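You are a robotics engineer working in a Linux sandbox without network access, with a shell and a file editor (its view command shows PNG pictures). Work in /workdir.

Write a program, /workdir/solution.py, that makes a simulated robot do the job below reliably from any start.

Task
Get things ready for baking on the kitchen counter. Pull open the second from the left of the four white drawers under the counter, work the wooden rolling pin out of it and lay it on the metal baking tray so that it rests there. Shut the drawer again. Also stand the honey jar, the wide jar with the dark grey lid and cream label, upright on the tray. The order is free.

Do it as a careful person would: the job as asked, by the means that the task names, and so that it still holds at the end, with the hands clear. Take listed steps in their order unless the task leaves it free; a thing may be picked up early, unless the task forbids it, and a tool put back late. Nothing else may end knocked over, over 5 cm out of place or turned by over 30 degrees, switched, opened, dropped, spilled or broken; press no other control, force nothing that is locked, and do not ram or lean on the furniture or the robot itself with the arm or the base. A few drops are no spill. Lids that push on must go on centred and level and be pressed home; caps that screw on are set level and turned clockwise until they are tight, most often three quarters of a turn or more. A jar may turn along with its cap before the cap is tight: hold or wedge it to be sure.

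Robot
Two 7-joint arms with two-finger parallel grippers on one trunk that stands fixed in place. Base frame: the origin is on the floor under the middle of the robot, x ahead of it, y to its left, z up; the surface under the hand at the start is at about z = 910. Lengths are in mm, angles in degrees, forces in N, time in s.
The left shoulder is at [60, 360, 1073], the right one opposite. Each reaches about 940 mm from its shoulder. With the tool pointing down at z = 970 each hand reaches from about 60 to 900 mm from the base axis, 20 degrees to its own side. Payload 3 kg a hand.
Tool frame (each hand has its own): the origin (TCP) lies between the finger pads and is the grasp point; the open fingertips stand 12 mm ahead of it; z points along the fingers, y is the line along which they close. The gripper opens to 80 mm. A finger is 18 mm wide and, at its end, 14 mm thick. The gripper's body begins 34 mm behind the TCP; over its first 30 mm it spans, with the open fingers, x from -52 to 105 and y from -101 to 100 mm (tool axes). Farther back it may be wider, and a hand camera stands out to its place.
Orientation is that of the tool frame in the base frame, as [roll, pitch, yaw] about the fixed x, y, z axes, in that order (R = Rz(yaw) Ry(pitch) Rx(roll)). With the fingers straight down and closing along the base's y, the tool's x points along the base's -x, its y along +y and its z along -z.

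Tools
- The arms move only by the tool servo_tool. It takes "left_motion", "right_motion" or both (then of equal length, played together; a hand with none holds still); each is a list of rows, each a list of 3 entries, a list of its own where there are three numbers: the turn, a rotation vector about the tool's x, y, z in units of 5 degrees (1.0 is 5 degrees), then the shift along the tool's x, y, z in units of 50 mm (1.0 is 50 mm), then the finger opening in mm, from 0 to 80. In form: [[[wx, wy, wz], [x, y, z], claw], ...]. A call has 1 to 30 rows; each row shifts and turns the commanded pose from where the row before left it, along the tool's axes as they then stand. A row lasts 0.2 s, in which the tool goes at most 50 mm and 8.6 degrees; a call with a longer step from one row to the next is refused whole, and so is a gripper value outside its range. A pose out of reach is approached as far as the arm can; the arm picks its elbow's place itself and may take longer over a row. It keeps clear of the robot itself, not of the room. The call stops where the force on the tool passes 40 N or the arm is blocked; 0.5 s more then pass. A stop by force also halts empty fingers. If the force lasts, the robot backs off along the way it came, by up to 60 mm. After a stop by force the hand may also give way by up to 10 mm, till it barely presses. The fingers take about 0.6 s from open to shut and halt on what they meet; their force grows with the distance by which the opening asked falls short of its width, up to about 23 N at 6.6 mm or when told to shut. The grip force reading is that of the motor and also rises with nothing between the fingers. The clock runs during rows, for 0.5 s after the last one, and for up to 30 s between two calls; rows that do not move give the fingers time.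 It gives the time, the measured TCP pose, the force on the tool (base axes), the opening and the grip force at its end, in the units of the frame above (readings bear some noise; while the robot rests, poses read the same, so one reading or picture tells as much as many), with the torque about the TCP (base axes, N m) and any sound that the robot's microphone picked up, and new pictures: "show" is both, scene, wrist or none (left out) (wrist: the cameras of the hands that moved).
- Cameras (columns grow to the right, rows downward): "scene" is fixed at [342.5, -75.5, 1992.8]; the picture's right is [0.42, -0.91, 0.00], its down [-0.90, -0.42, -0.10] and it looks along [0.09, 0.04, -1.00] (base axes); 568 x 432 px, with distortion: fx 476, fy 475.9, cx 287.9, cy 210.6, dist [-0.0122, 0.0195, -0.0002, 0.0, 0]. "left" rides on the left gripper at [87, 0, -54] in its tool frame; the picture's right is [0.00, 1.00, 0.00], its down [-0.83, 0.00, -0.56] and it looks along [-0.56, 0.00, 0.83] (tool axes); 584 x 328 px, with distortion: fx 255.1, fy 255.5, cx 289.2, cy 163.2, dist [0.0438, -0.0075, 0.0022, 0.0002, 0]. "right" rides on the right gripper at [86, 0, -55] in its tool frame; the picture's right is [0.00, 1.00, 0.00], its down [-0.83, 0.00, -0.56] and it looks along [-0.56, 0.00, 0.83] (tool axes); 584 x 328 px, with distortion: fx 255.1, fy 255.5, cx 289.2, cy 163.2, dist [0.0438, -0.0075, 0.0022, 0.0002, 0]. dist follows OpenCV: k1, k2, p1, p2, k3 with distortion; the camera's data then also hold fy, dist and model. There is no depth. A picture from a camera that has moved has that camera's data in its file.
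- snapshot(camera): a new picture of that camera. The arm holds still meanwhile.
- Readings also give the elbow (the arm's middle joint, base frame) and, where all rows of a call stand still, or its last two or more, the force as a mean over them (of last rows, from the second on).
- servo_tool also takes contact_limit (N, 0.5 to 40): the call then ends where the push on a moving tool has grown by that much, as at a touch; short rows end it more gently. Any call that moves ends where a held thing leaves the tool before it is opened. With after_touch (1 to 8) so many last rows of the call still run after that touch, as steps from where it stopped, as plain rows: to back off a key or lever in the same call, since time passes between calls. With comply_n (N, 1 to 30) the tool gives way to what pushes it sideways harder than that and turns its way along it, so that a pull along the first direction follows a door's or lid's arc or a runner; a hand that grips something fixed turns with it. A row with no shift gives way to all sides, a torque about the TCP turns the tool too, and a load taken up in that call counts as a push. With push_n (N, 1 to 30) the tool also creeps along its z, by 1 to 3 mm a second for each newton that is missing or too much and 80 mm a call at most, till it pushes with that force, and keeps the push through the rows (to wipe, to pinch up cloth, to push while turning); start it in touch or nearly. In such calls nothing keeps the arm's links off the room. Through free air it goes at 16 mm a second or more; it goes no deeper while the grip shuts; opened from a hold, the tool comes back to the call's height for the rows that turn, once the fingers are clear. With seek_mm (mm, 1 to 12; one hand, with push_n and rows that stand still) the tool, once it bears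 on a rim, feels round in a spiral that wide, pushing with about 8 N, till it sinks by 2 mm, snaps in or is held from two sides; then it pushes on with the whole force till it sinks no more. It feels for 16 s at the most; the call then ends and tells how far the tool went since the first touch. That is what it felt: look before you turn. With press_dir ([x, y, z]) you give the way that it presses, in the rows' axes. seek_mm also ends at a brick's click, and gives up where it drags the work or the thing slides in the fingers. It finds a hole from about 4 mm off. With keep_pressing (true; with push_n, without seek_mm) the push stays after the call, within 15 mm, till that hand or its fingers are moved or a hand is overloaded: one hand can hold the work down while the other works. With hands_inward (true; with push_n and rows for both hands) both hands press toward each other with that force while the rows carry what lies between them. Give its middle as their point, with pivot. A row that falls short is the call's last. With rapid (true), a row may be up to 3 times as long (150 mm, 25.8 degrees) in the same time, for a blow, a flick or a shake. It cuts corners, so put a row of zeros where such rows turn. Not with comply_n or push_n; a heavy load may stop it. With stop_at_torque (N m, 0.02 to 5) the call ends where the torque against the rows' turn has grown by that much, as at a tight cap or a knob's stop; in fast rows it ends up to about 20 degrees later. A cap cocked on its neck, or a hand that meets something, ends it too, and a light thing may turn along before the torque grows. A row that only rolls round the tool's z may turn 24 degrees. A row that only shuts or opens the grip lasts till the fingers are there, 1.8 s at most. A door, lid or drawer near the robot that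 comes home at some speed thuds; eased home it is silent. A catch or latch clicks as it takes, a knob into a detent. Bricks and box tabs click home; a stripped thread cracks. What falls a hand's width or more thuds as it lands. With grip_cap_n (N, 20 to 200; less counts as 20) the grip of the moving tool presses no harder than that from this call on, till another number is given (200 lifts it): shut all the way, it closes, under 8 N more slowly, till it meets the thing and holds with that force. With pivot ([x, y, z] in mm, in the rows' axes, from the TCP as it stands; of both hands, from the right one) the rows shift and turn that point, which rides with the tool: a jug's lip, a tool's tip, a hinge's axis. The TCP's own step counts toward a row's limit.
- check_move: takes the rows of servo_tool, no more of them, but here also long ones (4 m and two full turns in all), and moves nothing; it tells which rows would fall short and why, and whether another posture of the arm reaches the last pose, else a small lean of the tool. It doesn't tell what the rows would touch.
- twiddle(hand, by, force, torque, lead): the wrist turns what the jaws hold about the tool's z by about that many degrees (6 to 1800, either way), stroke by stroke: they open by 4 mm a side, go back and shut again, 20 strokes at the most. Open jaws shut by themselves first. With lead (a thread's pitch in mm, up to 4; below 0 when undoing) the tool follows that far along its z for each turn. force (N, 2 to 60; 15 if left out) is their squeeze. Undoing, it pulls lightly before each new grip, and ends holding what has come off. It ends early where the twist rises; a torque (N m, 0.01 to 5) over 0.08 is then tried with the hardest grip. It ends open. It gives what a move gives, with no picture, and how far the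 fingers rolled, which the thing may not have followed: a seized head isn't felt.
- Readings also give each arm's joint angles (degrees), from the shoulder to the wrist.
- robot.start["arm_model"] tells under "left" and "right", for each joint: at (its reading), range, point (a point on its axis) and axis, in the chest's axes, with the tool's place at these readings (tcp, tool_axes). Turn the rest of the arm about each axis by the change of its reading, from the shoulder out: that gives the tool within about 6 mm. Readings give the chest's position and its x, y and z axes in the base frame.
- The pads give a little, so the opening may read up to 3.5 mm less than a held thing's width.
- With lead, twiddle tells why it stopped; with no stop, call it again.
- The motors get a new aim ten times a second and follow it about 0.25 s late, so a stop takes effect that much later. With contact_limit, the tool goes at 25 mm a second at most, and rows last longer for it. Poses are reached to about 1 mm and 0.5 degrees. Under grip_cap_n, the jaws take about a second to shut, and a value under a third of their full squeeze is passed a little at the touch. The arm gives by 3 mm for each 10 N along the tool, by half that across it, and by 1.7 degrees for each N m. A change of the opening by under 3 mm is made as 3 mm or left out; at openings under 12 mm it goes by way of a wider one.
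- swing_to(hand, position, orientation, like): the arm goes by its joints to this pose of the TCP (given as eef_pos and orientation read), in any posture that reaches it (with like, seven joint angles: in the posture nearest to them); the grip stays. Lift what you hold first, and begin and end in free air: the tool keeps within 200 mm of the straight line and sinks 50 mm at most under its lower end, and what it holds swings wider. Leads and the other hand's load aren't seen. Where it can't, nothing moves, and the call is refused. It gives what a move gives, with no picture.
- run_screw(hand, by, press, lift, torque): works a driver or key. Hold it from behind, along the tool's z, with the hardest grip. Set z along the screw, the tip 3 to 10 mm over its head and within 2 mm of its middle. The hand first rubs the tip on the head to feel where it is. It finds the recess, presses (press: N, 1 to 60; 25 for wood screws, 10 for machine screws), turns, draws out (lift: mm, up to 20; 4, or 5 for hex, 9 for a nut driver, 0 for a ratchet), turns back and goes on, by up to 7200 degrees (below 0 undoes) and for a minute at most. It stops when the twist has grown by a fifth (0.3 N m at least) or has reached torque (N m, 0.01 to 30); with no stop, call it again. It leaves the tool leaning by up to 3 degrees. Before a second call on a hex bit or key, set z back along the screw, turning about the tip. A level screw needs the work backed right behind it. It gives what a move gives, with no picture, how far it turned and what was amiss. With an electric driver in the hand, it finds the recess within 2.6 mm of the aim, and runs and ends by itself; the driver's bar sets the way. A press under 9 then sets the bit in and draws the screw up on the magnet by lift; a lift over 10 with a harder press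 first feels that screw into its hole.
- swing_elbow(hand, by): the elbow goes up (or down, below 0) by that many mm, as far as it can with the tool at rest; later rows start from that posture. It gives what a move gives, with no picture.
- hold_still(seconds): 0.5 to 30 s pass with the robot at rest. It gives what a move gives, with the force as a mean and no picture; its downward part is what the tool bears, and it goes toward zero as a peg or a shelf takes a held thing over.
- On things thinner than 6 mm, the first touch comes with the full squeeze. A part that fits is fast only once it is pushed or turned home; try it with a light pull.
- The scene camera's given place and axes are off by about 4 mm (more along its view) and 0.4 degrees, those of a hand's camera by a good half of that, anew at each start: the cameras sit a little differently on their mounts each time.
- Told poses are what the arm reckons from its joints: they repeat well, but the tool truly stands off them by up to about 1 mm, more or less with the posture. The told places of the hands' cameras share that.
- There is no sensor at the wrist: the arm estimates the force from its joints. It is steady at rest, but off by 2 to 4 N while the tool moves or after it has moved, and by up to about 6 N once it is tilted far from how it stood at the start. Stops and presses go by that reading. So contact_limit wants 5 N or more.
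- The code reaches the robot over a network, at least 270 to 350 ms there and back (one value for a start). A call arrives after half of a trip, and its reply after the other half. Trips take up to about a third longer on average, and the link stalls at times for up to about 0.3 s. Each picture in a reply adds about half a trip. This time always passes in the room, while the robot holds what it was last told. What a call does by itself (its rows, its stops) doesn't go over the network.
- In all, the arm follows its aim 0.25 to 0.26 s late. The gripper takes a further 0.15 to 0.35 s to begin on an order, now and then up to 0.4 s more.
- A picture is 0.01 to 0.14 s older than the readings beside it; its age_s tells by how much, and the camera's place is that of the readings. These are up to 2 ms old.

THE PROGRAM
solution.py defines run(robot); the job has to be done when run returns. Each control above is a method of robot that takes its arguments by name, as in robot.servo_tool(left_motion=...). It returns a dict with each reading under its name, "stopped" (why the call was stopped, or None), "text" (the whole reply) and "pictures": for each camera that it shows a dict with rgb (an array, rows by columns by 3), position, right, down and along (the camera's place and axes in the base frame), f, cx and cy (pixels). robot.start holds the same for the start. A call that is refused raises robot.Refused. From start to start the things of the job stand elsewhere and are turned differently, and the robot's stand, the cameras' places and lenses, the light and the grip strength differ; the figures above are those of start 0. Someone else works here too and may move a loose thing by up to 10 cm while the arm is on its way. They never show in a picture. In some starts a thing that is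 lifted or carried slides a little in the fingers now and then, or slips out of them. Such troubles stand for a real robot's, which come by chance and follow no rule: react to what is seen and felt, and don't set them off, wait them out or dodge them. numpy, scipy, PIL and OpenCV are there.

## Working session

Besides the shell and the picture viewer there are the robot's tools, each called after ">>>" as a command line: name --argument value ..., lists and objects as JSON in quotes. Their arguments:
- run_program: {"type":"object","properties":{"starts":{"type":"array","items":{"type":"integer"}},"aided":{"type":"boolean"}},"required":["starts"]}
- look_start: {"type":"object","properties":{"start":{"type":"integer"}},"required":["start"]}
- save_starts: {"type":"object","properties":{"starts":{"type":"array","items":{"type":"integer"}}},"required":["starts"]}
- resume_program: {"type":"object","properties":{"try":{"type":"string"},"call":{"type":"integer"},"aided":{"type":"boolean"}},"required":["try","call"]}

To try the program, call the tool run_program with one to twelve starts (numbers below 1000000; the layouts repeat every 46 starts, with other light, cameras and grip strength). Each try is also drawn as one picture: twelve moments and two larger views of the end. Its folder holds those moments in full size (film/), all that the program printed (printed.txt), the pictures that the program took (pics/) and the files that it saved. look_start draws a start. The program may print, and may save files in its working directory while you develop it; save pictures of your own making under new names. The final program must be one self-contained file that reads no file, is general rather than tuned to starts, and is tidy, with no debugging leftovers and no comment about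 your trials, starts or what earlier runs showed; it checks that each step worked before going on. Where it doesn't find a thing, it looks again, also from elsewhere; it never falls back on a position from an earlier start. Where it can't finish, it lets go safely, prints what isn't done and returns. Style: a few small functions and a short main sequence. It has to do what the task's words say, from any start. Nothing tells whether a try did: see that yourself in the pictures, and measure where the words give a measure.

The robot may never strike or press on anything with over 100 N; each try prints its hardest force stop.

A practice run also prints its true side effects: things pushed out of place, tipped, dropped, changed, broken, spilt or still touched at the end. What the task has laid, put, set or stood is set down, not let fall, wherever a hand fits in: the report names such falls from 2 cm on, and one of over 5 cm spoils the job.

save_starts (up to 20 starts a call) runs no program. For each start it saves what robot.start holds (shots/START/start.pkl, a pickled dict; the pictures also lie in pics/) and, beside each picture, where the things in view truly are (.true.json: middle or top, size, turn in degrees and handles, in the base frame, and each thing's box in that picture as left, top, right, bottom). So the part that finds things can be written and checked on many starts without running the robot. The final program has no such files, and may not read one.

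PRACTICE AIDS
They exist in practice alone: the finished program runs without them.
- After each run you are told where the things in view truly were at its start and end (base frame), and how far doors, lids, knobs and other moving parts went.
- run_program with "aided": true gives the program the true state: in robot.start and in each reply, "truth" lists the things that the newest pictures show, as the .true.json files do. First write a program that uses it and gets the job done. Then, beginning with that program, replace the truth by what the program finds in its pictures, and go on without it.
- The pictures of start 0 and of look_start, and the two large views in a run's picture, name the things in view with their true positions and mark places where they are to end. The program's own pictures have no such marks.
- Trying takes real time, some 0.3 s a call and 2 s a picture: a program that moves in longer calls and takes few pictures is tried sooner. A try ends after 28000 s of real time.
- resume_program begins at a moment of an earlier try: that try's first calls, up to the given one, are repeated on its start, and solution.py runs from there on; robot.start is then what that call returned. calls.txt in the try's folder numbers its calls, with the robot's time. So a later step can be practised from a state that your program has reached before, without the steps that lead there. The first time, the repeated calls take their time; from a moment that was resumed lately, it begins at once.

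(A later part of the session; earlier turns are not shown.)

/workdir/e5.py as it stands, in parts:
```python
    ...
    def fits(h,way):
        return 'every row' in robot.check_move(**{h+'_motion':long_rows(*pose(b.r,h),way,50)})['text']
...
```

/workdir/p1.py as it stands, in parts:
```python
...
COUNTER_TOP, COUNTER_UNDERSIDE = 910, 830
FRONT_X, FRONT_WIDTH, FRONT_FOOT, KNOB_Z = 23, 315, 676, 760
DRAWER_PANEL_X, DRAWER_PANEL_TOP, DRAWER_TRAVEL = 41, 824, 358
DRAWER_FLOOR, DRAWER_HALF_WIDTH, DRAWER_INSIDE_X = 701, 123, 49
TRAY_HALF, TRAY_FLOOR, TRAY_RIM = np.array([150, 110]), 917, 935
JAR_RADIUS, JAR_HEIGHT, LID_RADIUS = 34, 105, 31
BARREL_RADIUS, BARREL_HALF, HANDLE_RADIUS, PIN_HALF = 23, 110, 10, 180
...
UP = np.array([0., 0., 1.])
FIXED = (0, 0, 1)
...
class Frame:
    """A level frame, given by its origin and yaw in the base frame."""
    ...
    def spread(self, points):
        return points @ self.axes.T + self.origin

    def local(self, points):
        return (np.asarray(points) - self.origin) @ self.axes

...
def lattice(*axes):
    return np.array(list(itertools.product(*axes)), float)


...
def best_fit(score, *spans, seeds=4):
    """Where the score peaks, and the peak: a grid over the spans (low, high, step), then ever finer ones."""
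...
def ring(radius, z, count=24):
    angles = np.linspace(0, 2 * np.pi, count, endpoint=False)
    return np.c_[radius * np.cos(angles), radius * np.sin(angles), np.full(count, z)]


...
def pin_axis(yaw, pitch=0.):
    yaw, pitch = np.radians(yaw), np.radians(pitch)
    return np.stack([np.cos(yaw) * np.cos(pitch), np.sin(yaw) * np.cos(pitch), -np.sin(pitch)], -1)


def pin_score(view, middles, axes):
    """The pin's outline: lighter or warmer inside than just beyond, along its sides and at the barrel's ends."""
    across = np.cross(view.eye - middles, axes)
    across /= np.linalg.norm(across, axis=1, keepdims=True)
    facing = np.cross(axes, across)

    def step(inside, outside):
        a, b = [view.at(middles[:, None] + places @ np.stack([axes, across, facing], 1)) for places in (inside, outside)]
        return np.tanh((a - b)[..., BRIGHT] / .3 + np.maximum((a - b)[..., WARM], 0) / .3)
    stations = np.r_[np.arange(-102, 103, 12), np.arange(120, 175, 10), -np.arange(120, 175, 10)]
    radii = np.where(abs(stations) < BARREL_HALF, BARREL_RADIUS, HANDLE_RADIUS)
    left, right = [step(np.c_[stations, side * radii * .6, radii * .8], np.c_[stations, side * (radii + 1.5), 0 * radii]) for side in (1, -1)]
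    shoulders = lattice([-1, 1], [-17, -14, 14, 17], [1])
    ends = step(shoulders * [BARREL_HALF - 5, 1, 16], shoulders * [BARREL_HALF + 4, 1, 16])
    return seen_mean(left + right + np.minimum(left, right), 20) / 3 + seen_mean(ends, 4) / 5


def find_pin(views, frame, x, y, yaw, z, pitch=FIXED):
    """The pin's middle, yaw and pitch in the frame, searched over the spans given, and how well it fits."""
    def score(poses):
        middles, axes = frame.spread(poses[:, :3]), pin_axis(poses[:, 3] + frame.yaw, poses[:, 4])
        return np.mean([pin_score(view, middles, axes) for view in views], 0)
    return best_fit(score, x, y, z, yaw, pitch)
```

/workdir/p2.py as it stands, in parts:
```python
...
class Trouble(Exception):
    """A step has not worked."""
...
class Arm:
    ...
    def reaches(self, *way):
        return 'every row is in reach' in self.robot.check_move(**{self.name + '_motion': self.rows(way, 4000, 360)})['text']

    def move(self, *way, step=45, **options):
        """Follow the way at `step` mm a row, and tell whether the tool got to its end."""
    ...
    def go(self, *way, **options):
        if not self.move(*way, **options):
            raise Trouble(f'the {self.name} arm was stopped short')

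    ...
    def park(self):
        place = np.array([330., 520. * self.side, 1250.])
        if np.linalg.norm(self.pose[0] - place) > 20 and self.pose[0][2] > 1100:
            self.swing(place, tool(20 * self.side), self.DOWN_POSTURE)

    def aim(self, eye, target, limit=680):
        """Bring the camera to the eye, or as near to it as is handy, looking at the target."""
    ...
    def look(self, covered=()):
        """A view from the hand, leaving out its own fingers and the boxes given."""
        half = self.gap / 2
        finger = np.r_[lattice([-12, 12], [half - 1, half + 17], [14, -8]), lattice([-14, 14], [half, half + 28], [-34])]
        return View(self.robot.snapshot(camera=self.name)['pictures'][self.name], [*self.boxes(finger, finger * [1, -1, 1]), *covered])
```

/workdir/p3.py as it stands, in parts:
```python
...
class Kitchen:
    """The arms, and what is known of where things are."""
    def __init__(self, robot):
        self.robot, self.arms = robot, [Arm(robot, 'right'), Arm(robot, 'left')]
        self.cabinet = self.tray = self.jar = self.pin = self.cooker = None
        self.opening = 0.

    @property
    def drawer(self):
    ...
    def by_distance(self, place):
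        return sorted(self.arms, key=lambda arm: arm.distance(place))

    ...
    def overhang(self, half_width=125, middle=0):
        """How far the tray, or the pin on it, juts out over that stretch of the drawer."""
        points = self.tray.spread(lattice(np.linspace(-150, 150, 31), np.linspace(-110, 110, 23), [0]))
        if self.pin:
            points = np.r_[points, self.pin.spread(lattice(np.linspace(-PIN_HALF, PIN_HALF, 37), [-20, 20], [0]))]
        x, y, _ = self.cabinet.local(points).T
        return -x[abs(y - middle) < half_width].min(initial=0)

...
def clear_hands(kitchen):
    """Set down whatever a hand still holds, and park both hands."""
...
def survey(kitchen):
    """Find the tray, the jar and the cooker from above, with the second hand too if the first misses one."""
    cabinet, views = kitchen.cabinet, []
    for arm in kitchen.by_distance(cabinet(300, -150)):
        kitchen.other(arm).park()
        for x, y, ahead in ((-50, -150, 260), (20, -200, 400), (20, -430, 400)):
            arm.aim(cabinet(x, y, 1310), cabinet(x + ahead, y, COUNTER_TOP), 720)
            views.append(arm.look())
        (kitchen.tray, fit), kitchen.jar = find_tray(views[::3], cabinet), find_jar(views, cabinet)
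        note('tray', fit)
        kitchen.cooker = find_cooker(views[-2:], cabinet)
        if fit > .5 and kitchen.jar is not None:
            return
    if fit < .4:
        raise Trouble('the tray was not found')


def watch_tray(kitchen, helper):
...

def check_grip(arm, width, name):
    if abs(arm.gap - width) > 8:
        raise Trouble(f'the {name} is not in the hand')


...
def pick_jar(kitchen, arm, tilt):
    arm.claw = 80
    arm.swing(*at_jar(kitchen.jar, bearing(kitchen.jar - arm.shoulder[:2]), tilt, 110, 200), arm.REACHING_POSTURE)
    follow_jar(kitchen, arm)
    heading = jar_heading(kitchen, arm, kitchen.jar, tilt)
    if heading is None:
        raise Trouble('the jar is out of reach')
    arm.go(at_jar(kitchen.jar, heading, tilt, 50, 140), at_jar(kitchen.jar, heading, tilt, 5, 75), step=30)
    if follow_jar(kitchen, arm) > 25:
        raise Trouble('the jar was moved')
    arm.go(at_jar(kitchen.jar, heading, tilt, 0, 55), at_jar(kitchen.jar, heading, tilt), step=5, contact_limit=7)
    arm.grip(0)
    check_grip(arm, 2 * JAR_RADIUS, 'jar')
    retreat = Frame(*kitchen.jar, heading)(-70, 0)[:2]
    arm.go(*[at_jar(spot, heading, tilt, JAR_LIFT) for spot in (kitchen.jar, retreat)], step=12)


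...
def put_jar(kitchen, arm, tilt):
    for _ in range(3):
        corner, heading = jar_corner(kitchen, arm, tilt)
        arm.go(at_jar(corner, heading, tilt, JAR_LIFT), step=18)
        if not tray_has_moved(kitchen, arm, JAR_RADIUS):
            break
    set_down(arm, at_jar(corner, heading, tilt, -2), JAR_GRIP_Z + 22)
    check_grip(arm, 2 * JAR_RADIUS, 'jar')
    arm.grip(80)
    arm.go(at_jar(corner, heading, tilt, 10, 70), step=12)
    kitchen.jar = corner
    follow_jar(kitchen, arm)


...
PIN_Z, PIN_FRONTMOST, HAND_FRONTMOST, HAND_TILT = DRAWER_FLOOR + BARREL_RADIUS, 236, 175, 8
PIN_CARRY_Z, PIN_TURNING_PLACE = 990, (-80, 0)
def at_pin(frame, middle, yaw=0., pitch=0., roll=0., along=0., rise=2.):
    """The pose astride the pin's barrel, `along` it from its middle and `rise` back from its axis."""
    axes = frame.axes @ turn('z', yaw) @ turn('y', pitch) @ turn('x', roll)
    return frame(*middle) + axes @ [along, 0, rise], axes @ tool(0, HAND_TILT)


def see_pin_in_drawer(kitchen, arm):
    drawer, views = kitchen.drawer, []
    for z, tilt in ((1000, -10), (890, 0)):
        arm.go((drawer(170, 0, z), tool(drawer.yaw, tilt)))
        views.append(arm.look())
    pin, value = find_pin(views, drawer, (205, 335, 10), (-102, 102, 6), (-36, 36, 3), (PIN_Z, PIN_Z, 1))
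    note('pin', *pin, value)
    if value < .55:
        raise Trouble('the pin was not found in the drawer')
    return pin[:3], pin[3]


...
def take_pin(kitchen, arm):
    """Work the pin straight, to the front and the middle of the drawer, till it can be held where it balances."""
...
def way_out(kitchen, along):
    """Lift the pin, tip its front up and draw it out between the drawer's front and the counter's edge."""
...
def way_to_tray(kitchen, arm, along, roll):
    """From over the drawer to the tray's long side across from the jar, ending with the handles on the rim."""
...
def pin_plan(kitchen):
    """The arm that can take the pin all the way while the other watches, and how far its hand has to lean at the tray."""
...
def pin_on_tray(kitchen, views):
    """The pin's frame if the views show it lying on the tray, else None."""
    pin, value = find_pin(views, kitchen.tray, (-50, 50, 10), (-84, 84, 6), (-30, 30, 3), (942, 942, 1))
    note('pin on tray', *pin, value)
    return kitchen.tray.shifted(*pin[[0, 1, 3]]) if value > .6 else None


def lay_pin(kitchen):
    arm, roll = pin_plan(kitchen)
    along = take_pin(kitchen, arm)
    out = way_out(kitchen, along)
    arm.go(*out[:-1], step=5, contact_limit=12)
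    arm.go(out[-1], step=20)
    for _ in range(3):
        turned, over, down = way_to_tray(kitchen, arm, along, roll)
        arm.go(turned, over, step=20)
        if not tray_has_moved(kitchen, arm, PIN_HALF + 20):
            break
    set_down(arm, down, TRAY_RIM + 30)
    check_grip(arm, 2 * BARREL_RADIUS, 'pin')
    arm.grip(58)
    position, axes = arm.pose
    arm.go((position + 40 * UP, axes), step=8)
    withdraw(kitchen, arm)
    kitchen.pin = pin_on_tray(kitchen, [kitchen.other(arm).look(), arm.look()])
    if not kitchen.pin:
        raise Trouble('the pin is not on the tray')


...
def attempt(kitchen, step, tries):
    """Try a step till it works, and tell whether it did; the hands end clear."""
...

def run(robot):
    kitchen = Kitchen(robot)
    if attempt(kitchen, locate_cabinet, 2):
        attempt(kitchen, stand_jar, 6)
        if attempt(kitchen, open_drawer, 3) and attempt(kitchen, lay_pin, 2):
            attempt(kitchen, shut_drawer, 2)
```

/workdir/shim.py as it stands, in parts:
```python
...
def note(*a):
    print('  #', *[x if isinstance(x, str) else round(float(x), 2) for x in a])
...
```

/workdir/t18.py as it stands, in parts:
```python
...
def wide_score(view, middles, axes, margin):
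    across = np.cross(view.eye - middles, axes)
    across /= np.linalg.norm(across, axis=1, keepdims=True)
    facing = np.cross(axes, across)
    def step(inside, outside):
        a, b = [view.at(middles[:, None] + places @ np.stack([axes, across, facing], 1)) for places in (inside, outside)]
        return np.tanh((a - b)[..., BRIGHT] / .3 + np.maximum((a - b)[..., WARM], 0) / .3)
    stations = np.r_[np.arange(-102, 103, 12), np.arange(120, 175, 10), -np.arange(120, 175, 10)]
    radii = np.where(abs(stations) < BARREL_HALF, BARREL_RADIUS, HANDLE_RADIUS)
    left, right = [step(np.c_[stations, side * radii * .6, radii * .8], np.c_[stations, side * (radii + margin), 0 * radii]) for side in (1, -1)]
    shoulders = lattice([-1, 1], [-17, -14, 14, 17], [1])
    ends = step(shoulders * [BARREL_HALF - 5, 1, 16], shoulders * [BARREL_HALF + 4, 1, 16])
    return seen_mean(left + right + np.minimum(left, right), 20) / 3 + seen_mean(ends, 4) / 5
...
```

```bash
cd /workdir; cp p3.py p3_020.py; cp p1.py p1_020.py; python - <<'E'
p=open('p1.py').read()
p=p.replace('''def pin_score(view, middles, axes):
    """The pin's outline: lighter or warmer inside than just beyond, along its sides and at the barrel's ends."""''','''def pin_score(view, middles, axes, margin):
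    """The pin's outline: lighter or warmer inside than a margin beyond, along its sides and at the barrel's ends."""''')
p=p.replace("side * (radii + 1.5)","side * (radii + margin)")
old=p[p.index("def find_pin("):]
new='''def find_pin(views, frame, x, y, z, yaw, pitch=FIXED, margin=1.5):
    """The pin's place (x, y, z, yaw, pitch) in the frame, searched over the spans given, and how well it fits."""
    def score(places):
        middles, axes = frame.spread(places[:, :3]), pin_axis(places[:, 3] + frame.yaw, places[:, 4])
        return np.mean([pin_score(view, middles, axes, margin) for view in views], 0)
    return best_fit(score, x, y, z, yaw, pitch, seeds=8)
'''
p=p.replace(old,new)
p=p.replace("DRAWER_FLOOR, DRAWER_HALF_WIDTH, DRAWER_INSIDE_X = 701, 123, 49","DRAWER_FLOOR, DRAWER_WALL_TOP, DRAWER_HALF_WIDTH, DRAWER_INSIDE_X = 701, 794, 123, 49")
open('p1.py','w').write(p)

p=open('p3.py').read()
p=p.replace("(205, 335, 10), (-102, 102, 6), (-36, 36, 3), (PIN_Z, PIN_Z, 1))","(205, 335, 10), (-102, 102, 6), (PIN_Z, PIN_Z, 1), (-36, 36, 3))")
p=p.replace("(-50, 50, 10), (-84, 84, 6), (-30, 30, 3), (942, 942, 1))","(-50, 50, 10), (-84, 84, 6), (942, 942, 1), (-30, 30, 3))")
p=p.replace("""        if fit > .5 and kitchen.jar is not None:
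            return
    if fit < .4:
        raise Trouble('the tray was not found')
""","""        if fit > .5 and kitchen.jar is not None:
            break
    if fit < .4:
        raise Trouble('the tray was not found')
    return views
""")
p=p.replace("""        self.opening = 0.

    @property""","""        self.opening, self.pin_taken = 0., False

    @property""")
p=p.replace("""def check_grip(arm""",'''def crowding(kitchen, poses):
    """How much the hand at these poses crowds the counter, the drawer, the tray and the jar; 0 if it is well clear."""
    hand = np.r_[lattice([-32, 32], np.linspace(-101, 101, 7), [-34, -67, -100]), lattice([-52, 105], [-22, 22], [-40, -70]),
                 lattice([0], [-44, 44], [12, -12]), ring(45, -140, 8), ring(45, -190, 8)]
    points = np.concatenate([position + hand @ axes.T for position, axes in poses])
    boxes = [(kitchen.cabinet, (0, -900, COUNTER_UNDERSIDE), (700, 900, COUNTER_TOP)),
             (kitchen.drawer, (FRONT_X, -FRONT_WIDTH / 2, 0), (DRAWER_INSIDE_X, FRONT_WIDTH / 2, DRAWER_PANEL_TOP)),
             *[(kitchen.drawer, (FRONT_X, y - 6, 0), (400, y + 6, DRAWER_WALL_TOP)) for y in (-DRAWER_HALF_WIDTH - 6, DRAWER_HALF_WIDTH + 6)],
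             (kitchen.tray, (*-TRAY_HALF, COUNTER_TOP), (*TRAY_HALF, TRAY_RIM))]
    if kitchen.jar is not None:
        boxes.append((Frame(*kitchen.jar, 0), (-JAR_RADIUS, -JAR_RADIUS, COUNTER_TOP), (JAR_RADIUS, JAR_RADIUS, TRAY_FLOOR + JAR_HEIGHT)))
    gaps = [np.maximum(low - frame.local(points), frame.local(points) - high).max(1) for frame, low, high in boxes]
    return np.sum(np.maximum(12 - np.array(gaps), 0) ** 2)


def check_grip(arm''',1)
p=p.replace("""        arm.grip(0)
        check_grip(arm, 2 * BARREL_RADIUS, 'pin')
        x = max(""","""        arm.grip(0)
        kitchen.pin_taken = True
        check_grip(arm, 2 * BARREL_RADIUS, 'pin')
        x = max(""")
old=p[p.index("def lay_pin("):p.index("    for _ in range(3):\n        turned, over, down")]
new='''def draw_pin_out(kitchen, arm):
    """Bring the pin from the drawer's floor up into free air; where it catches, take it back over the floor."""
    along = take_pin(kitchen, arm)
    way = way_out(kitchen, along)
    if not arm.move(*way[:-1], step=5, contact_limit=12):
        if arm.gap > 2 * BARREL_RADIUS - 8:
            arm.move(way[0], step=5, contact_limit=12)
        raise Trouble('the pin did not come out of the drawer')
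    arm.go(way[-1], step=20)
    return along


def find_fallen_pin(kitchen):
    """Search the counter and the drawer: the place of the pin however it lies, or None if it is flat in the drawer."""
    drawer, arm, views = kitchen.drawer, kitchen.by_distance(kitchen.drawer.origin)[1], []
    counter = (kitchen.opening - 20, kitchen.opening + 400, 14), (-480, 300, 14), (940, 940, 1)
    finds = [find_pin(survey(kitchen)[:2], drawer, *counter, (-90, 84, 6), margin=6)]
    clear_hands(kitchen)
    for y in (-90, 90):
        arm.aim(drawer(70, y, 1180), drawer(200, y / 3, 800))
        views.append(arm.look())
    arm.park()
    finds.append(find_pin(views, drawer, (70, 326, 16), (-96, 96, 12), (725, 875, 30), (-90, 81, 9), (-45, 45, 15), margin=6))
    place, value = max(finds, key=lambda find: find[1])
    note('fallen', *finds[0][0], finds[0][1], '|', *finds[1][0], finds[1][1])
    return place if value > .45 and place[2] > PIN_Z + 15 else None


def way_to_fallen_pin(kitchen, place, flip, roll):
    return [at_pin(kitchen.drawer, place[:3] + up * UP, place[3] + flip, -place[4] if flip else place[4], roll, rise=rise)
            for up, rise in ((1050 - place[2], 50), (60, 50), (0, 50), (0, 2))]


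def pick_up_pin(kitchen, arm, place):
    """Take a fallen pin by its middle, from the side with the most room, and lift it clear of the counter's edge."""
    def cost(grip):
        return crowding(kitchen, way_to_fallen_pin(kitchen, place, *grip)[1:]) + 2 * abs(grip[1]) + abs((place[3] + grip[0] + 180) % 360 - 180)
    grips = sorted(itertools.product((0, 180), range(-45, 46, 15)), key=cost)
    grip = next((grip for grip in grips if arm.reaches(*way_to_fallen_pin(kitchen, place, *grip))), None)
    if grip is None:
        raise Trouble('the pin is out of reach')
    note('grip', *grip, cost(grip), cost(grips[0]))
    arm.claw, views = 62, []
    for pose in way_to_fallen_pin(kitchen, place, *grip)[:2]:
        arm.go(pose, step=25)
        views.append(arm.look())
    place, value = find_pin(views, kitchen.drawer, *[(c - 2 * step, c + 2 * step, step) for c, step in zip(place, (6, 6, 6, 3, 3))])
    note('near', *place, value)
    if value < .4:
        raise Trouble('the pin is not where it was')
    arm.go(*way_to_fallen_pin(kitchen, place, *grip)[2:], step=4, contact_limit=8)
    arm.grip(0)
    check_grip(arm, 2 * BARREL_RADIUS, 'pin')
    tips = place[:3] + np.outer([-PIN_HALF, PIN_HALF], pin_axis(*place[3:]))
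    back = max(tips[tips[:, 2] < COUNTER_TOP, 0].max(initial=0) + 25 + kitchen.overhang() - kitchen.opening, 0)
    (position, axes), top = arm.pose, max(1030, place[2] + 130)
    clear = position + kitchen.drawer.axes @ [-back, 0, 30 + .6 * back]
    arm.go((position + 30 * UP, axes), (clear, axes), step=5, contact_limit=12)
    arm.go((np.r_[clear[:2], top], axes), at_pin(kitchen.cabinet, (*PIN_TURNING_PLACE, top)), step=20)


def lay_pin(kitchen):
    fallen, along = find_fallen_pin(kitchen) if kitchen.pin_taken else None, 0
    arm, roll = pin_plan(kitchen)
    if fallen is None:
        along = draw_pin_out(kitchen, arm)
    else:
        pick_up_pin(kitchen, arm, fallen)
'''
p=p.replace(old,new)
old=p[p.index("def run(robot)"):]
new='''def run(robot):
    kitchen = Kitchen(robot)
    if attempt(kitchen, locate_cabinet, 2):
        attempt(kitchen, stand_jar, 6)
        if attempt(kitchen, open_drawer, 3) and attempt(kitchen, lay_pin, 6):
            attempt(kitchen, shut_drawer, 3)
'''
p=p.replace(old,new)
open('p3.py','w').write(p)
E
cat > e12.py <<'E'

from scipy.spatial.transform import Slerp
def between(a, b, t):
    return a[0] + (b[0] - a[0]) * t, Slerp([0, 1], Rotation.from_matrix([a[1], b[1]]))(t).as_matrix()
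_lay = lay_pin
_done = []
def lay_pin(kitchen):
    if _done: return _lay(kitchen)
    _done.append(1)
    rng = np.random.default_rng(int(abs(sum(kitchen.robot.start['left_eef_pos'])) * 10) + SEED)
    arm, roll = pin_plan(kitchen)
    along = take_pin(kitchen, arm)
    way = [*way_out(kitchen, along), *way_to_tray(kitchen, arm, along, roll)[:2]]
    k, lo, hi = PHASES[rng.integers(len(PHASES))]; t = rng.uniform(lo, hi)
    print('drop', k, round(t, 2))
    if arm.move(*way[:min(k, 4)], step=8) and (k <= 4 or arm.move(*way[4:k], step=20)):
        arm.move(between(way[k - 1], way[k], t), step=20)
    arm.grip(70)
    kitchen.robot.hold_still(seconds=2)
    raise Trouble('injected')
SEED, PHASES = 1, [(3, .3, 1), (5, .1, 1), (5, .1, 1), (6, .1, .45), (6, .45, .7), (6, .45, .7), (6, .7, 1), (6, .7, 1)]
E
cat p1.py p2.py p3.py e12.py shim.py > solution.py; python -m pyflakes solution.py
```

```text
python3.13: No module named pyflakes
```

>>> run_program --starts '[0,25,18,30,32,34,35,24,1,33,9,14]' --aided true

```text
start 0: the program ran to its end; ended at 341 s after 139 calls; force stops 0; side effects: none; picture: runs/022_start0/film.png
truly, at the start (base frame, mm): second counter drawer middle [671.0, 163.0, 731.0], slid to 0.0 (shut 0.0, open 370.0); baking tray middle [623.0, 52.0, 922.0], turned -44.0 degrees; jar of honey middle [864.0, -160.0, 962.0], turned 19.0 degrees; rice cooker lid middle [840.0, -440.0, 1135.0], turned -90.0 degrees; rice cooker lever middle [683.0, -462.0, 974.0], slid to -0.0 (shut 0.0, open 16.0); rice cooker pot middle [840.0, -440.0, 1033.0], turned -90.0 degrees; rice cooker middle [834.0, -441.0, 1005.0], turned -82.0 degrees; jug of lemonade middle [943.0, 290.0, 995.0], turned 110.0 degrees
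truly, at the end (base frame, mm): second counter drawer middle [671.0, 163.0, 731.0], slid to -0.0 (shut 0.0, open 370.0); rolling pin middle [580.0, 28.0, 946.0], turned 44.0 degrees; baking tray middle [623.0, 52.0, 922.0], turned -45.0 degrees; jar of honey middle [722.0, 28.0, 966.0], turned 64.0 degrees
truly, parts that move: second counter drawer slides from 0 (shut) to 370 (open) mm: 0 at the start, 0 to 316.3 on the way, -0 at the end; rice cooker lever slides from 0 (shut) to 16 (open) mm: -0 at the start, -0 to -0 on the way, -0 at the end; third counter drawer slides from 0 (shut) to 370 (open) mm: 0 at the start, 0 to 0 on the way, 0 at the end; first counter drawer slides from 0 (shut) to 370 (open) mm: 0 at the start, 0 to 0 on the way, 0 at the end; second counter door turns from 0 (shut) to 100 (open) degrees: 0 at the start, 0 to 0 on the way, 0 at the end
drop 6 0.7
lay_pin: injected

start 25: the program ran to its end; ended at 426 s after 241 calls; force stops 0; side effects: rolling pin was let fall 5 cm into its place; picture: runs/022_start25/film.png
truly, at the start (base frame, mm): second counter drawer middle [671.0, 163.0, 731.0], slid to 0.0 (shut 0.0, open 370.0); baking tray middle [665.0, -84.0, 922.0], turned -93.0 degrees; jar of honey middle [846.0, -152.0, 962.0], turned -130.0 degrees; rice cooker lever middle [683.0, -462.0, 974.0], slid to -0.0 (shut 0.0, open 16.0); rice cooker lid middle [840.0, -440.0, 1135.0], turned -90.0 degrees; rice cooker pot middle [840.0, -440.0, 1033.0], turned -90.0 degrees; rice cooker middle [834.0, -441.0, 1005.0], turned -82.0 degrees; jug of lemonade middle [943.0, 290.0, 995.0], turned 110.0 degrees; bottle of soy sauce middle [960.0, -160.0, 1027.0], turned -75.0 degrees; cumin jar middle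 [880.0, -30.0, 955.0], turned -75.0 degrees
truly, at the end (base frame, mm): second counter drawer middle [348.0, 162.0, 731.0], slid to 323.3 (shut 0.0, open 370.0); rolling pin middle [503.0, 50.0, 933.0], turned -3.0 degrees; baking tray middle [665.0, -84.0, 922.0], turned -93.0 degrees; jar of honey middle [715.0, -182.0, 966.0], turned -126.0 degrees
truly, parts that move: second counter drawer slides from 0 (shut) to 370 (open) mm: 0 at the start, 0 to 323.4 on the way, 323.3 at the end; rice cooker lever slides from 0 (shut) to 16 (open) mm: -0 at the start, -0 to -0 on the way, -0 at the end; third counter drawer slides from 0 (shut) to 370 (open) mm: 0 at the start, 0 to 0 on the way, 0 at the end; first counter drawer slides from 0 (shut) to 370 (open) mm: 0 at the start, 0 to 0 on the way, 0 at the end; second counter door turns from 0 (shut) to 100 (open) degrees: 0 at the start, 0 to 0 on the way, 0 at the end
drop 6 0.49
lay_pin: injected
lay_pin: the pin is out of reach
lay_pin: the pin is out of reach
lay_pin: the pin is out of reach
lay_pin: the pin is out of reach
lay_pin: the pin is out of reach

start 18: the program ran to its end; ended at 548 s after 245 calls; force stops 1, the hardest at 40 N; side effects: none; picture: runs/022_start18/film.png
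truly, at the start (base frame, mm): second counter drawer middle [721.0, 212.0, 731.0], slid to 0.0 (shut 0.0, open 370.0); baking tray middle [738.0, 6.0, 922.0], turned -91.0 degrees; jar of honey middle [907.0, -83.0, 962.0], turned 71.0 degrees
truly, at the end (base frame, mm): second counter drawer middle [676.0, 212.0, 731.0], slid to 45.0 (shut 0.0, open 370.0); rolling pin middle [695.0, 11.0, 946.0], turned 179.0 degrees; baking tray middle [738.0, 6.0, 922.0], turned -91.0 degrees; jar of honey middle [793.0, -89.0, 966.0], turned 127.0 degrees
truly, parts that move: second counter drawer slides from 0 (shut) to 370 (open) mm: 0 at the start, 0 to 356.1 on the way, 45 at the end; rice cooker lever slides from 0 (shut) to 16 (open) mm: -0 at the start, -0 to -0 on the way, -0 at the end; third counter drawer slides from 0 (shut) to 370 (open) mm: 0 at the start, 0 to 0 on the way, 0 at the end; left sliding window slides from 0 (shut) to 800 (open) mm: 0 at the start, 0 to 0 on the way, 0 at the end; first counter drawer slides from 0 (shut) to 370 (open) mm: 0 at the start, 0 to 0 on the way, 0 at the end; second counter door turns from 0 (shut) to 100 (open) degrees: 0 at the start, 0 to 0 on the way, 0 at the end
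stand_jar: the jar was moved
drop 3 0.78
lay_pin: injected
lay_pin: the pin is not where it was
lay_pin: the right arm was stopped short
shut_drawer: the drawer did not shut
shut_drawer: the drawer did not shut
shut_drawer: the drawer did not shut

start 30: the program ran to its end; ended at 348 s after 150 calls; force stops 0; side effects: none; picture: runs/022_start30/film.png
truly, at the start (base frame, mm): second counter drawer middle [721.0, 212.0, 731.0], slid to 0.0 (shut 0.0, open 370.0); baking tray middle [693.0, 107.0, 922.0], turned 167.0 degrees; jar of honey middle [826.0, -103.0, 962.0], turned -133.0 degrees; cumin jar middle [930.0, 20.0, 955.0], turned -75.0 degrees; rice cooker lever middle [733.0, -412.0, 974.0], slid to -0.0 (shut 0.0, open 16.0); rice cooker lid middle [890.0, -390.0, 1135.0], turned -90.0 degrees; bottle of soy sauce middle [1010.0, -110.0, 1027.0], turned -75.0 degrees; bottle of vanilla essence middle [950.0, 100.0, 965.0], turned -75.0 degrees
truly, at the end (base frame, mm): second counter drawer middle [690.0, 212.0, 731.0], slid to 31.4 (shut 0.0, open 370.0); rolling pin middle [692.0, 152.0, 946.0], turned -103.0 degrees; baking tray middle [693.0, 107.0, 922.0], turned 167.0 degrees; jar of honey middle [768.0, 32.0, 966.0], turned -122.0 degrees
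truly, parts that move: second counter drawer slides from 0 (shut) to 370 (open) mm: 0 at the start, 0 to 355 on the way, 31.4 at the end; rice cooker lever slides from 0 (shut) to 16 (open) mm: -0 at the start, -0 to -0 on the way, -0 at the end; third counter drawer slides from 0 (shut) to 370 (open) mm: 0 at the start, 0 to 0 on the way, 0 at the end; first counter drawer slides from 0 (shut) to 370 (open) mm: 0 at the start, 0 to 0 on the way, 0 at the end; second counter door turns from 0 (shut) to 100 (open) degrees: 0 at the start, 0 to 0 on the way, 0 at the end
drop 3 0.72
lay_pin: injected
shut_drawer: the drawer did not shut
shut_drawer: the drawer did not shut
shut_drawer: the knob is not in the hand

start 32: the program ran to its end; ended at 375 s after 158 calls; force stops 0; side effects: none; picture: runs/022_start32/film.png
truly, at the start (base frame, mm): second counter drawer middle [721.0, 212.0, 731.0], slid to 0.0 (shut 0.0, open 370.0); baking tray middle [669.0, -3.0, 922.0], turned -177.0 degrees; jar of honey middle [875.0, -107.0, 962.0], turned 8.0 degrees; rice cooker lever middle [733.0, -412.0, 974.0], slid to -0.0 (shut 0.0, open 16.0); rice cooker lid middle [890.0, -390.0, 1135.0], turned -90.0 degrees
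truly, at the end (base frame, mm): second counter drawer middle [690.0, 212.0, 731.0], slid to 30.5 (shut 0.0, open 370.0); rolling pin middle [654.0, 40.0, 946.0], turned -87.0 degrees; baking tray middle [669.0, -3.0, 922.0], turned -177.0 degrees; jar of honey middle [763.0, -54.0, 966.0], turned 22.0 degrees
truly, parts that move: second counter drawer slides from 0 (shut) to 370 (open) mm: 0 at the start, 0 to 361.5 on the way, 30.5 at the end; rice cooker lever slides from 0 (shut) to 16 (open) mm: -0 at the start, -0 to -0 on the way, -0 at the end; third counter drawer slides from 0 (shut) to 370 (open) mm: 0 at the start, 0 to 0 on the way, 0 at the end; first counter drawer slides from 0 (shut) to 370 (open) mm: 0 at the start, 0 to 0 on the way, 0 at the end; second counter door turns from 0 (shut) to 100 (open) degrees: 0 at the start, 0 to 0 on the way, 0 at the end
drop 6 0.94
lay_pin: injected
shut_drawer: the drawer did not shut
shut_drawer: the drawer did not shut
shut_drawer: the knob is not in the hand

start 34: the program ran to its end; ended at 358 s after 148 calls; force stops 0; side effects: none; picture: runs/022_start34/film.png
truly, at the start (base frame, mm): second counter drawer middle [721.0, 162.0, 731.0], slid to 0.0 (shut 0.0, open 370.0); baking tray middle [730.0, 73.0, 922.0], turned -176.0 degrees; jar of honey middle [914.0, -159.0, 962.0], turned 65.0 degrees; rice cooker lid middle [890.0, -440.0, 1135.0], turned -90.0 degrees; rice cooker lever middle [733.0, -462.0, 974.0], slid to -0.0 (shut 0.0, open 16.0); cumin jar middle [930.0, -30.0, 955.0], turned -75.0 degrees; bottle of soy sauce middle [1010.0, -160.0, 1027.0], turned -75.0 degrees; rice cooker pot middle [890.0, -440.0, 1033.0], turned -90.0 degrees; rice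 cooker middle [884.0, -441.0, 1005.0], turned -82.0 degrees; jar of instant coffee middle [1010.0, -50.0, 972.0], turned -75.0 degrees; bottle of vanilla essence middle [950.0, 50.0, 965.0], turned -75.0 degrees; third counter drawer middle [721.0, -153.0, 731.0], slid to 0.0 (shut 0.0, open 370.0)
truly, at the end (base frame, mm): second counter drawer middle [721.0, 162.0, 731.0], slid to -0.0 (shut 0.0, open 370.0); rolling pin middle [719.0, 124.0, 946.0], turned -88.0 degrees; baking tray middle [730.0, 72.0, 922.0], turned -176.0 degrees; jar of honey middle [821.0, 26.0, 966.0], turned 95.0 degrees
truly, parts that move: second counter drawer slides from 0 (shut) to 370 (open) mm: 0 at the start, 0 to 356.6 on the way, -0 at the end; rice cooker lever slides from 0 (shut) to 16 (open) mm: -0 at the start, -0 to -0 on the way, -0 at the end; third counter drawer slides from 0 (shut) to 370 (open) mm: 0 at the start, 0 to 0 on the way, 0 at the end; first counter drawer slides from 0 (shut) to 370 (open) mm: 0 at the start, 0 to 0 on the way, 0 at the end; second counter door turns from 0 (shut) to 100 (open) degrees: 0 at the start, 0 to 0 on the way, 0 at the end
drop 6 0.48
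lay_pin: injected

start 35: the program ran to its end; ended at 332 s after 135 calls; force stops 0; side effects: none; picture: runs/022_start35/film.png
truly, at the start (base frame, mm): second counter drawer middle [771.0, 112.0, 731.0], slid to 0.0 (shut 0.0, open 370.0); baking tray middle [746.0, 3.0, 922.0], turned -127.0 degrees; jar of honey middle [958.0, -254.0, 962.0], turned -78.0 degrees
truly, at the end (base frame, mm): second counter drawer middle [771.0, 112.0, 731.0], slid to 0.2 (shut 0.0, open 370.0); rolling pin middle [704.0, 21.0, 946.0], turned -37.0 degrees; baking tray middle [746.0, 3.0, 922.0], turned -127.0 degrees; jar of honey middle [843.0, 46.0, 966.0], turned -9.0 degrees
truly, parts that move: second counter drawer slides from 0 (shut) to 370 (open) mm: 0 at the start, 0 to 355.7 on the way, 0.2 at the end; rice cooker lever slides from 0 (shut) to 16 (open) mm: -0 at the start, -0 to -0 on the way, -0 at the end; third counter drawer slides from 0 (shut) to 370 (open) mm: 0 at the start, 0 to 0 on the way, 0 at the end; fourth counter drawer slides from 0 (shut) to 370 (open) mm: 0 at the start, 0 to 0 on the way, 0 at the end; first counter drawer slides from 0 (shut) to 370 (open) mm: 0 at the start, 0 to 0 on the way, 0 at the end; second counter door turns from 0 (shut) to 100 (open) degrees: 0 at the start, 0 to 0 on the way, 0 at the end
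drop 6 1.0
lay_pin: injected

start 24: the program ran to its end; ended at 466 s after 190 calls; force stops 0; side effects: none; picture: runs/022_start24/film.png
truly, at the start (base frame, mm): second counter drawer middle [721.0, 163.0, 731.0], slid to 0.0 (shut 0.0, open 370.0); baking tray middle [660.0, 73.0, 922.0], turned -101.0 degrees; jar of honey middle [907.0, -133.0, 962.0], turned -61.0 degrees
truly, at the end (base frame, mm): second counter drawer middle [721.0, 163.0, 731.0], slid to 0.0 (shut 0.0, open 370.0); rolling pin middle [615.0, 81.0, 946.0], turned 170.0 degrees; baking tray middle [660.0, 73.0, 922.0], turned -101.0 degrees; jar of honey middle [695.0, -28.0, 966.0], turned -49.0 degrees
truly, parts that move: second counter drawer slides from 0 (shut) to 370 (open) mm: 0 at the start, 0 to 361.1 on the way, 0 at the end; rice cooker lever slides from 0 (shut) to 16 (open) mm: -0 at the start, -0 to -0 on the way, -0 at the end; third counter drawer slides from 0 (shut) to 370 (open) mm: 0 at the start, 0 to 0 on the way, 0 at the end; first counter drawer slides from 0 (shut) to 370 (open) mm: 0 at the start, 0 to 0 on the way, 0 at the end; second counter door turns from 0 (shut) to 100 (open) degrees: 0 at the start, 0 to 0 on the way, 0 at the end
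drop 3 0.8
lay_pin: injected
lay_pin: the right arm was stopped short
lay_pin: the right arm was stopped short

start 1: the program ran to its end; ended at 521 s after 215 calls; force stops 0; side effects: rolling pin was dropped, not set down; rolling pin was let fall 6 cm into its place; picture: runs/022_start1/film.png
truly, at the start (base frame, mm): second counter drawer middle [748.0, 271.0, 731.0], slid to 0.0 (shut 0.0, open 370.0); baking tray middle [810.0, 75.0, 922.0], turned -49.0 degrees; jar of honey middle [916.0, 319.0, 962.0], turned 48.0 degrees; jug of lemonade middle [850.0, 554.0, 995.0], turned 155.0 degrees
truly, at the end (base frame, mm): second counter drawer middle [500.0, 23.0, 731.0], slid to 351.5 (shut 0.0, open 370.0); rolling pin middle [687.0, 93.0, 950.0], turned -118.0 degrees; baking tray middle [809.0, 74.0, 922.0], turned -49.0 degrees; jar of honey middle [908.0, 43.0, 966.0], turned 30.0 degrees
truly, parts that move: second counter drawer slides from 0 (shut) to 370 (open) mm: 0 at the start, 0 to 351.5 on the way, 351.5 at the end; third counter drawer slides from 0 (shut) to 370 (open) mm: 0 at the start, 0 to 0 on the way, 0 at the end; rice cooker lever slides from 0 (shut) to 16 (open) mm: -0 at the start, -0 to -0 on the way, -0 at the end; first counter drawer slides from 0 (shut) to 370 (open) mm: 0 at the start, 0 to 0 on the way, 0 at the end; second counter door turns from 0 (shut) to 100 (open) degrees: 0 at the start, 0 to 0 on the way, 0 at the end
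drop 6 0.73
lay_pin: injected
lay_pin: the left arm was stopped short
lay_pin: the left arm was stopped short
lay_pin: the left arm was stopped short
lay_pin: the left arm was stopped short
lay_pin: the left arm was stopped short

start 33: the program ran to its end; ended at 351 s after 161 calls; force stops 0; side effects: none; picture: runs/022_start33/film.png
truly, at the start (base frame, mm): second counter drawer middle [660.0, -359.0, 731.0], slid to 0.0 (shut 0.0, open 370.0); baking tray middle [521.0, -380.0, 922.0], turned 140.0 degrees; jar of honey middle [567.0, -686.0, 962.0], turned 147.0 degrees; rice cooker lid middle [354.0, -905.0, 1135.0], turned -135.0 degrees; rice cooker lever middle [227.0, -810.0, 974.0], slid to -0.0 (shut 0.0, open 16.0); rice cooker pot middle [354.0, -905.0, 1033.0], turned -135.0 degrees; cumin jar middle [672.0, -643.0, 955.0], turned -120.0 degrees; rice cooker middle [349.0, -901.0, 1005.0], turned -127.0 degrees; bottle of soy sauce middle [637.0, -792.0, 1027.0], turned -120.0 degrees; jar of instant coffee middle [714.0, -714.0, 972.0], turned -120.0 degrees; bottle of vanilla essence middle [743.0, -601.0, 965.0], turned -120.0 degrees; third counter drawer middle [437.0, -582.0, 731.0], slid to 0.0 (shut 0.0, open 370.0)
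truly, at the end (base frame, mm): second counter drawer middle [660.0, -359.0, 731.0], slid to -0.0 (shut 0.0, open 370.0); rolling pin middle [542.0, -340.0, 946.0], turned -130.0 degrees; baking tray middle [520.0, -381.0, 922.0], turned 140.0 degrees; jar of honey middle [561.0, -484.0, 966.0], turned 166.0 degrees; rice cooker lid middle [354.0, -905.0, 1135.0], turned -135.0 degrees; rice cooker lever middle [227.0, -810.0, 974.0], slid to -0.0 (shut 0.0, open 16.0)
truly, parts that move: second counter drawer slides from 0 (shut) to 370 (open) mm: 0 at the start, 0 to 369.4 on the way, -0 at the end; rice cooker lever slides from 0 (shut) to 16 (open) mm: -0 at the start, -0 to -0 on the way, -0 at the end; third counter drawer slides from 0 (shut) to 370 (open) mm: 0 at the start, 0 to 0 on the way, 0 at the end; first counter drawer slides from 0 (shut) to 370 (open) mm: 0 at the start, 0 to 0 on the way, 0 at the end; second counter door turns from 0 (shut) to 100 (open) degrees: 0 at the start, 0 to 0 on the way, 0 at the end
drop 5 0.62
lay_pin: injected

start 9: the program ran to its end; ended at 553 s after 236 calls; force stops 1, the hardest at 47 N; side effects: none; picture: runs/022_start9/film.png
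truly, at the start (base frame, mm): second counter drawer middle [671.0, 112.0, 731.0], slid to 0.0 (shut 0.0, open 370.0); baking tray middle [571.0, -122.0, 922.0], turned 82.0 degrees; jar of honey middle [854.0, -202.0, 962.0], turned 79.0 degrees; rice cooker lever middle [683.0, -512.0, 974.0], slid to -0.0 (shut 0.0, open 16.0); rice cooker lid middle [840.0, -490.0, 1135.0], turned -90.0 degrees; rice cooker pot middle [840.0, -490.0, 1033.0], turned -90.0 degrees; rice cooker middle [834.0, -491.0, 1005.0], turned -82.0 degrees
truly, at the end (base frame, mm): second counter drawer middle [348.0, 112.0, 731.0], slid to 322.5 (shut 0.0, open 370.0); rolling pin middle [518.0, -88.0, 946.0], turned -8.0 degrees; baking tray middle [575.0, -122.0, 922.0], turned 81.0 degrees; jar of honey middle [610.0, -223.0, 966.0], turned 81.0 degrees; rice cooker lever middle [683.0, -512.0, 974.0], slid to -0.0 (shut 0.0, open 16.0)
truly, parts that move: second counter drawer slides from 0 (shut) to 370 (open) mm: 0 at the start, 0 to 322.6 on the way, 322.5 at the end; rice cooker lever slides from 0 (shut) to 16 (open) mm: -0 at the start, -0 to -0 on the way, -0 at the end; third counter drawer slides from 0 (shut) to 370 (open) mm: 0 at the start, 0 to 0 on the way, 0 at the end; first counter drawer slides from 0 (shut) to 370 (open) mm: 0 at the start, 0 to 0 on the way, 0 at the end; second counter door turns from 0 (shut) to 100 (open) degrees: 0 at the start, 0 to 0 on the way, 0 at the end
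drop 6 0.92
lay_pin: injected
lay_pin: the pin is not where it was
lay_pin: the pin is not where it was
lay_pin: the pin is not where it was
lay_pin: the pin is not where it was
lay_pin: the right arm was stopped short

start 14: the program ran to its end; ended at 678 s after 423 calls; force stops 0; side effects: rolling pin was dropped, not set down; rolling pin was let fall 5 cm into its place; picture: runs/022_start14/film.png
truly, at the start (base frame, mm): second counter drawer middle [771.0, 162.0, 731.0], slid to 0.0 (shut 0.0, open 370.0); baking tray middle [703.0, 16.0, 922.0], turned -127.0 degrees; jar of honey middle [947.0, -124.0, 962.0], turned 147.0 degrees; rice cooker lever middle [783.0, -462.0, 974.0], slid to -0.0 (shut 0.0, open 16.0)
truly, at the end (base frame, mm): second counter drawer middle [420.0, 162.0, 731.0], slid to 351.0 (shut 0.0, open 370.0); rolling pin middle [402.0, 159.0, 777.0], turned 80.0 degrees; baking tray middle [703.0, 16.0, 922.0], turned -127.0 degrees; jar of honey middle [993.0, -97.0, 962.0], turned 146.0 degrees
truly, parts that move: second counter drawer slides from 0 (shut) to 370 (open) mm: 0 at the start, 0 to 351 on the way, 351 at the end; rice cooker lever slides from 0 (shut) to 16 (open) mm: -0 at the start, -0 to -0 on the way, -0 at the end; third counter drawer slides from 0 (shut) to 370 (open) mm: 0 at the start, 0 to 0 on the way, 0 at the end; first counter drawer slides from 0 (shut) to 370 (open) mm: 0 at the start, 0 to 0 on the way, 0 at the end; second counter door turns from 0 (shut) to 100 (open) degrees: 0 at the start, 0 to 0 on the way, 0 at the end
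stand_jar: the jar was moved
stand_jar: the jar is out of reach
stand_jar: the jar is out of reach
stand_jar: the jar is out of reach
stand_jar: the jar is out of reach
stand_jar: the jar is out of reach
drop 3 0.7
lay_pin: injected
lay_pin: the pin is out of reach
lay_pin: the pin is not where it was
lay_pin: the pin is not in the hand
lay_pin: the pin is not where it was
lay_pin: the pin was not found in the drawer
```

```bash
cd /workdir; python lg.py 022_start30 100 150 | grep -v -E "aim|withdraw|park"| tail -38; grep -E '^\((11[0-9]|12[0-9]),' runs/022_start30/joints.txt; python lg.py 022_start30 30 48 | grep knob
```

```text
109 check L slide_by_edge row 2 3 4 5 6 (row 2: meets robots body; 191 mm and 0°; other)
110 check R slide_by_edge row 2 3 4 (row 2: meets other arm; 216 mm and 0°; other)
111 check L slide_by_edge row 2 3 4 (row 2: joint 2 4; 118 mm and 0°; other)
112 check R slide_by_edge row 1 2 3 4 5 6 (row 1: meets other arm; 36 mm and 1°; other)
113 check L slide_by_edge row 2 3 4 5 6 (row 2: meets robots body; 230 mm and 0°; other)
  # edge R -120.0
115 R slide_by_edge 264 [159 91 851] [180 0 -180] F [0 0 -1] gap 0
116 R slide_by_edge 267 [158 91 815] [180 0 -180] F [0 -2 2] gap 0
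117 R slide_by_edge 272 [416 92 814] [180 0 -180] F [-2 -1 0] gap 0
118 R slide_by_edge 274 [396 91 931] [180 0 -180] F [0 0 -2] gap 0
119 snap R slide_by_edge (drawer [607 212 731] 114)
  # opening 117.37 0.87
  # knob L -15.0
124 L slide_by_knob 286 [394 201 801] [164 35 171] F [3 0 -1] gap 56
125 L slide_by_knob 290 [401 211 760] [160 40 167] F [4 1 -3] gap 56
126 L [g slide_by_knob] 292 [401 212 761] [160 40 167] F [4 3 -2] gap 26
127 L slide_by_knob 293 [401 212 761] [160 40 167] F [4 4 -2] gap 26   row 1 (row 1: joint 6; 10 mm and 0°)
128 L slide_by_knob 294 [409 212 760] [160 41 167] F [0 2 -9] gap 26   row 4 (row 4: joint 6; 4 mm and 1°)
129 L slide_by_knob 296 [415 212 761] [159 42 166] F [1 3 -10] gap 26   row 3 (row 3: joint 6; 3 mm and 1°)
130 L [g slide_by_knob] 299 [414 212 762] [159 42 166] F [3 1 -3] gap 55
131 L slide_by_knob 300 [410 199 805] [164 35 171] F [4 0 -2] gap 55
132 L slide_by_knob 303 [411 212 1139] [-180 0 -180] F [1 0 0] gap 55
shut_drawer: the drawer did not shut
  # knob L -15.0
135 L slide_by_knob 310 [411 199 804] [165 35 171] F [4 0 -2] gap 55
136 L slide_by_knob 314 [414 211 759] [160 40 167] F [4 0 -3] gap 55
137 L [g slide_by_knob] 316 [414 212 760] [160 40 167] F [2 4 -1] gap 26
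138 L slide_by_knob 318 [460 212 760] [160 40 167] F [2 9 -2] gap 26   row 6 (row 6: joint 6; 9 mm and 2°)
139 L slide_by_knob 322 [484 212 760] [156 44 164] F [5 1 -2] gap 26 stopped in row 15 (L hand): touch
140 L [g slide_by_knob] 323 [482 212 760] [156 44 164] F [3 1 -3] gap 55
141 L slide_by_knob 325 [434 199 804] [163 40 169] F [4 2 -3] gap 55
142 L slide_by_knob 329 [434 212 1141] [-180 0 -180] F [0 1 -1] gap 55
shut_drawer: the drawer did not shut
  # knob L -15.0
145 L slide_by_knob 335 [432 201 801] [163 40 169] F [3 1 -3] gap 55
146 L slide_by_knob 338 [456 206 784] [161 42 167] F [3 2 -3] gap 55   row 8 (row 8: joint 6; 6 mm and 1°)
147 L [g slide_by_knob] 340 [456 206 784] [161 42 167] F [3 3 -3] gap 0
shut_drawer: the knob is not in the hand
(115, 'right', [-18.6, -57.3, 100.3, 138.5, 73.6, 59.6, 30.4])
(116, 'right', [-25.4, -50.2, 110.2, 138.0, 72.3, 49.1, 30.5])
(117, 'right', [-66.3, -58.9, 114.8, 116.1, 68.6, 56.7, 11.0])
(118, 'right', [-54.9, -50.9, 99.8, 119.4, 57.7, 64.7, 16.5])
(120, 'right', [-50.2, -47.6, 89.3, 115.8, 50.5, 73.3, 19.7])
(121, 'right', [-50.0, -41.0, 77.2, 97.0, 39.9, 92.9, 25.7])
(122, 'right', [-22.9, -43.2, -4.9, 131.0, -3.4, 92.0, -6.8])
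(124, 'left', [-69.3, -47.2, 117.1, 168.7, -9.9, -24.2, 66.3])
(125, 'left', [-70.9, -64.7, 127.0, 165.0, -3.8, -32.8, 75.3])
(126, 'left', [-70.9, -64.7, 127.0, 165.1, -3.8, -32.7, 75.3])
(127, 'left', [-70.9, -64.7, 127.0, 165.1, -3.8, -32.7, 75.3])
(128, 'left', [-70.9, -66.9, 125.2, 164.0, -7.6, -33.2, 78.7])
(129, 'left', [-71.6, -67.2, 126.6, 163.4, -3.6, -33.2, 75.7])
34 check L slide_by_knob row 8 9 (row 8: joint 6; 31 mm and 4°; other)
  # knob R 15.0
36 R slide_by_knob 80 [434 224 804] [-161 48 -166] F [1 -1 2] gap 56
37 snap R slide_by_knob (drawer [721 212 731] 0) (tray [693 107 922] 166 0) (jar [768 32 966] -122 0)
38 R slide_by_knob 86 [521 210 758] [-153 55 -157] F [0 -1 2] gap 56
39 R [g slide_by_knob] 87 [520 212 758] [-153 55 -157] F [0 0 1] gap 26
40 R slide_by_knob 91 [381 212 758] [-160 40 -167] F [2 5 -4] gap 26
41 R [g slide_by_knob] 93 [381 212 758] [-160 40 -167] F [1 -2 -1] gap 56
42 R slide_by_knob 95 [376 220 805] [-164 35 -171] F [-1 -2 0] gap 56
43 R slide_by_knob 98 [376 210 1140] [180 0 180] F [0 -1 -1] gap 56
```

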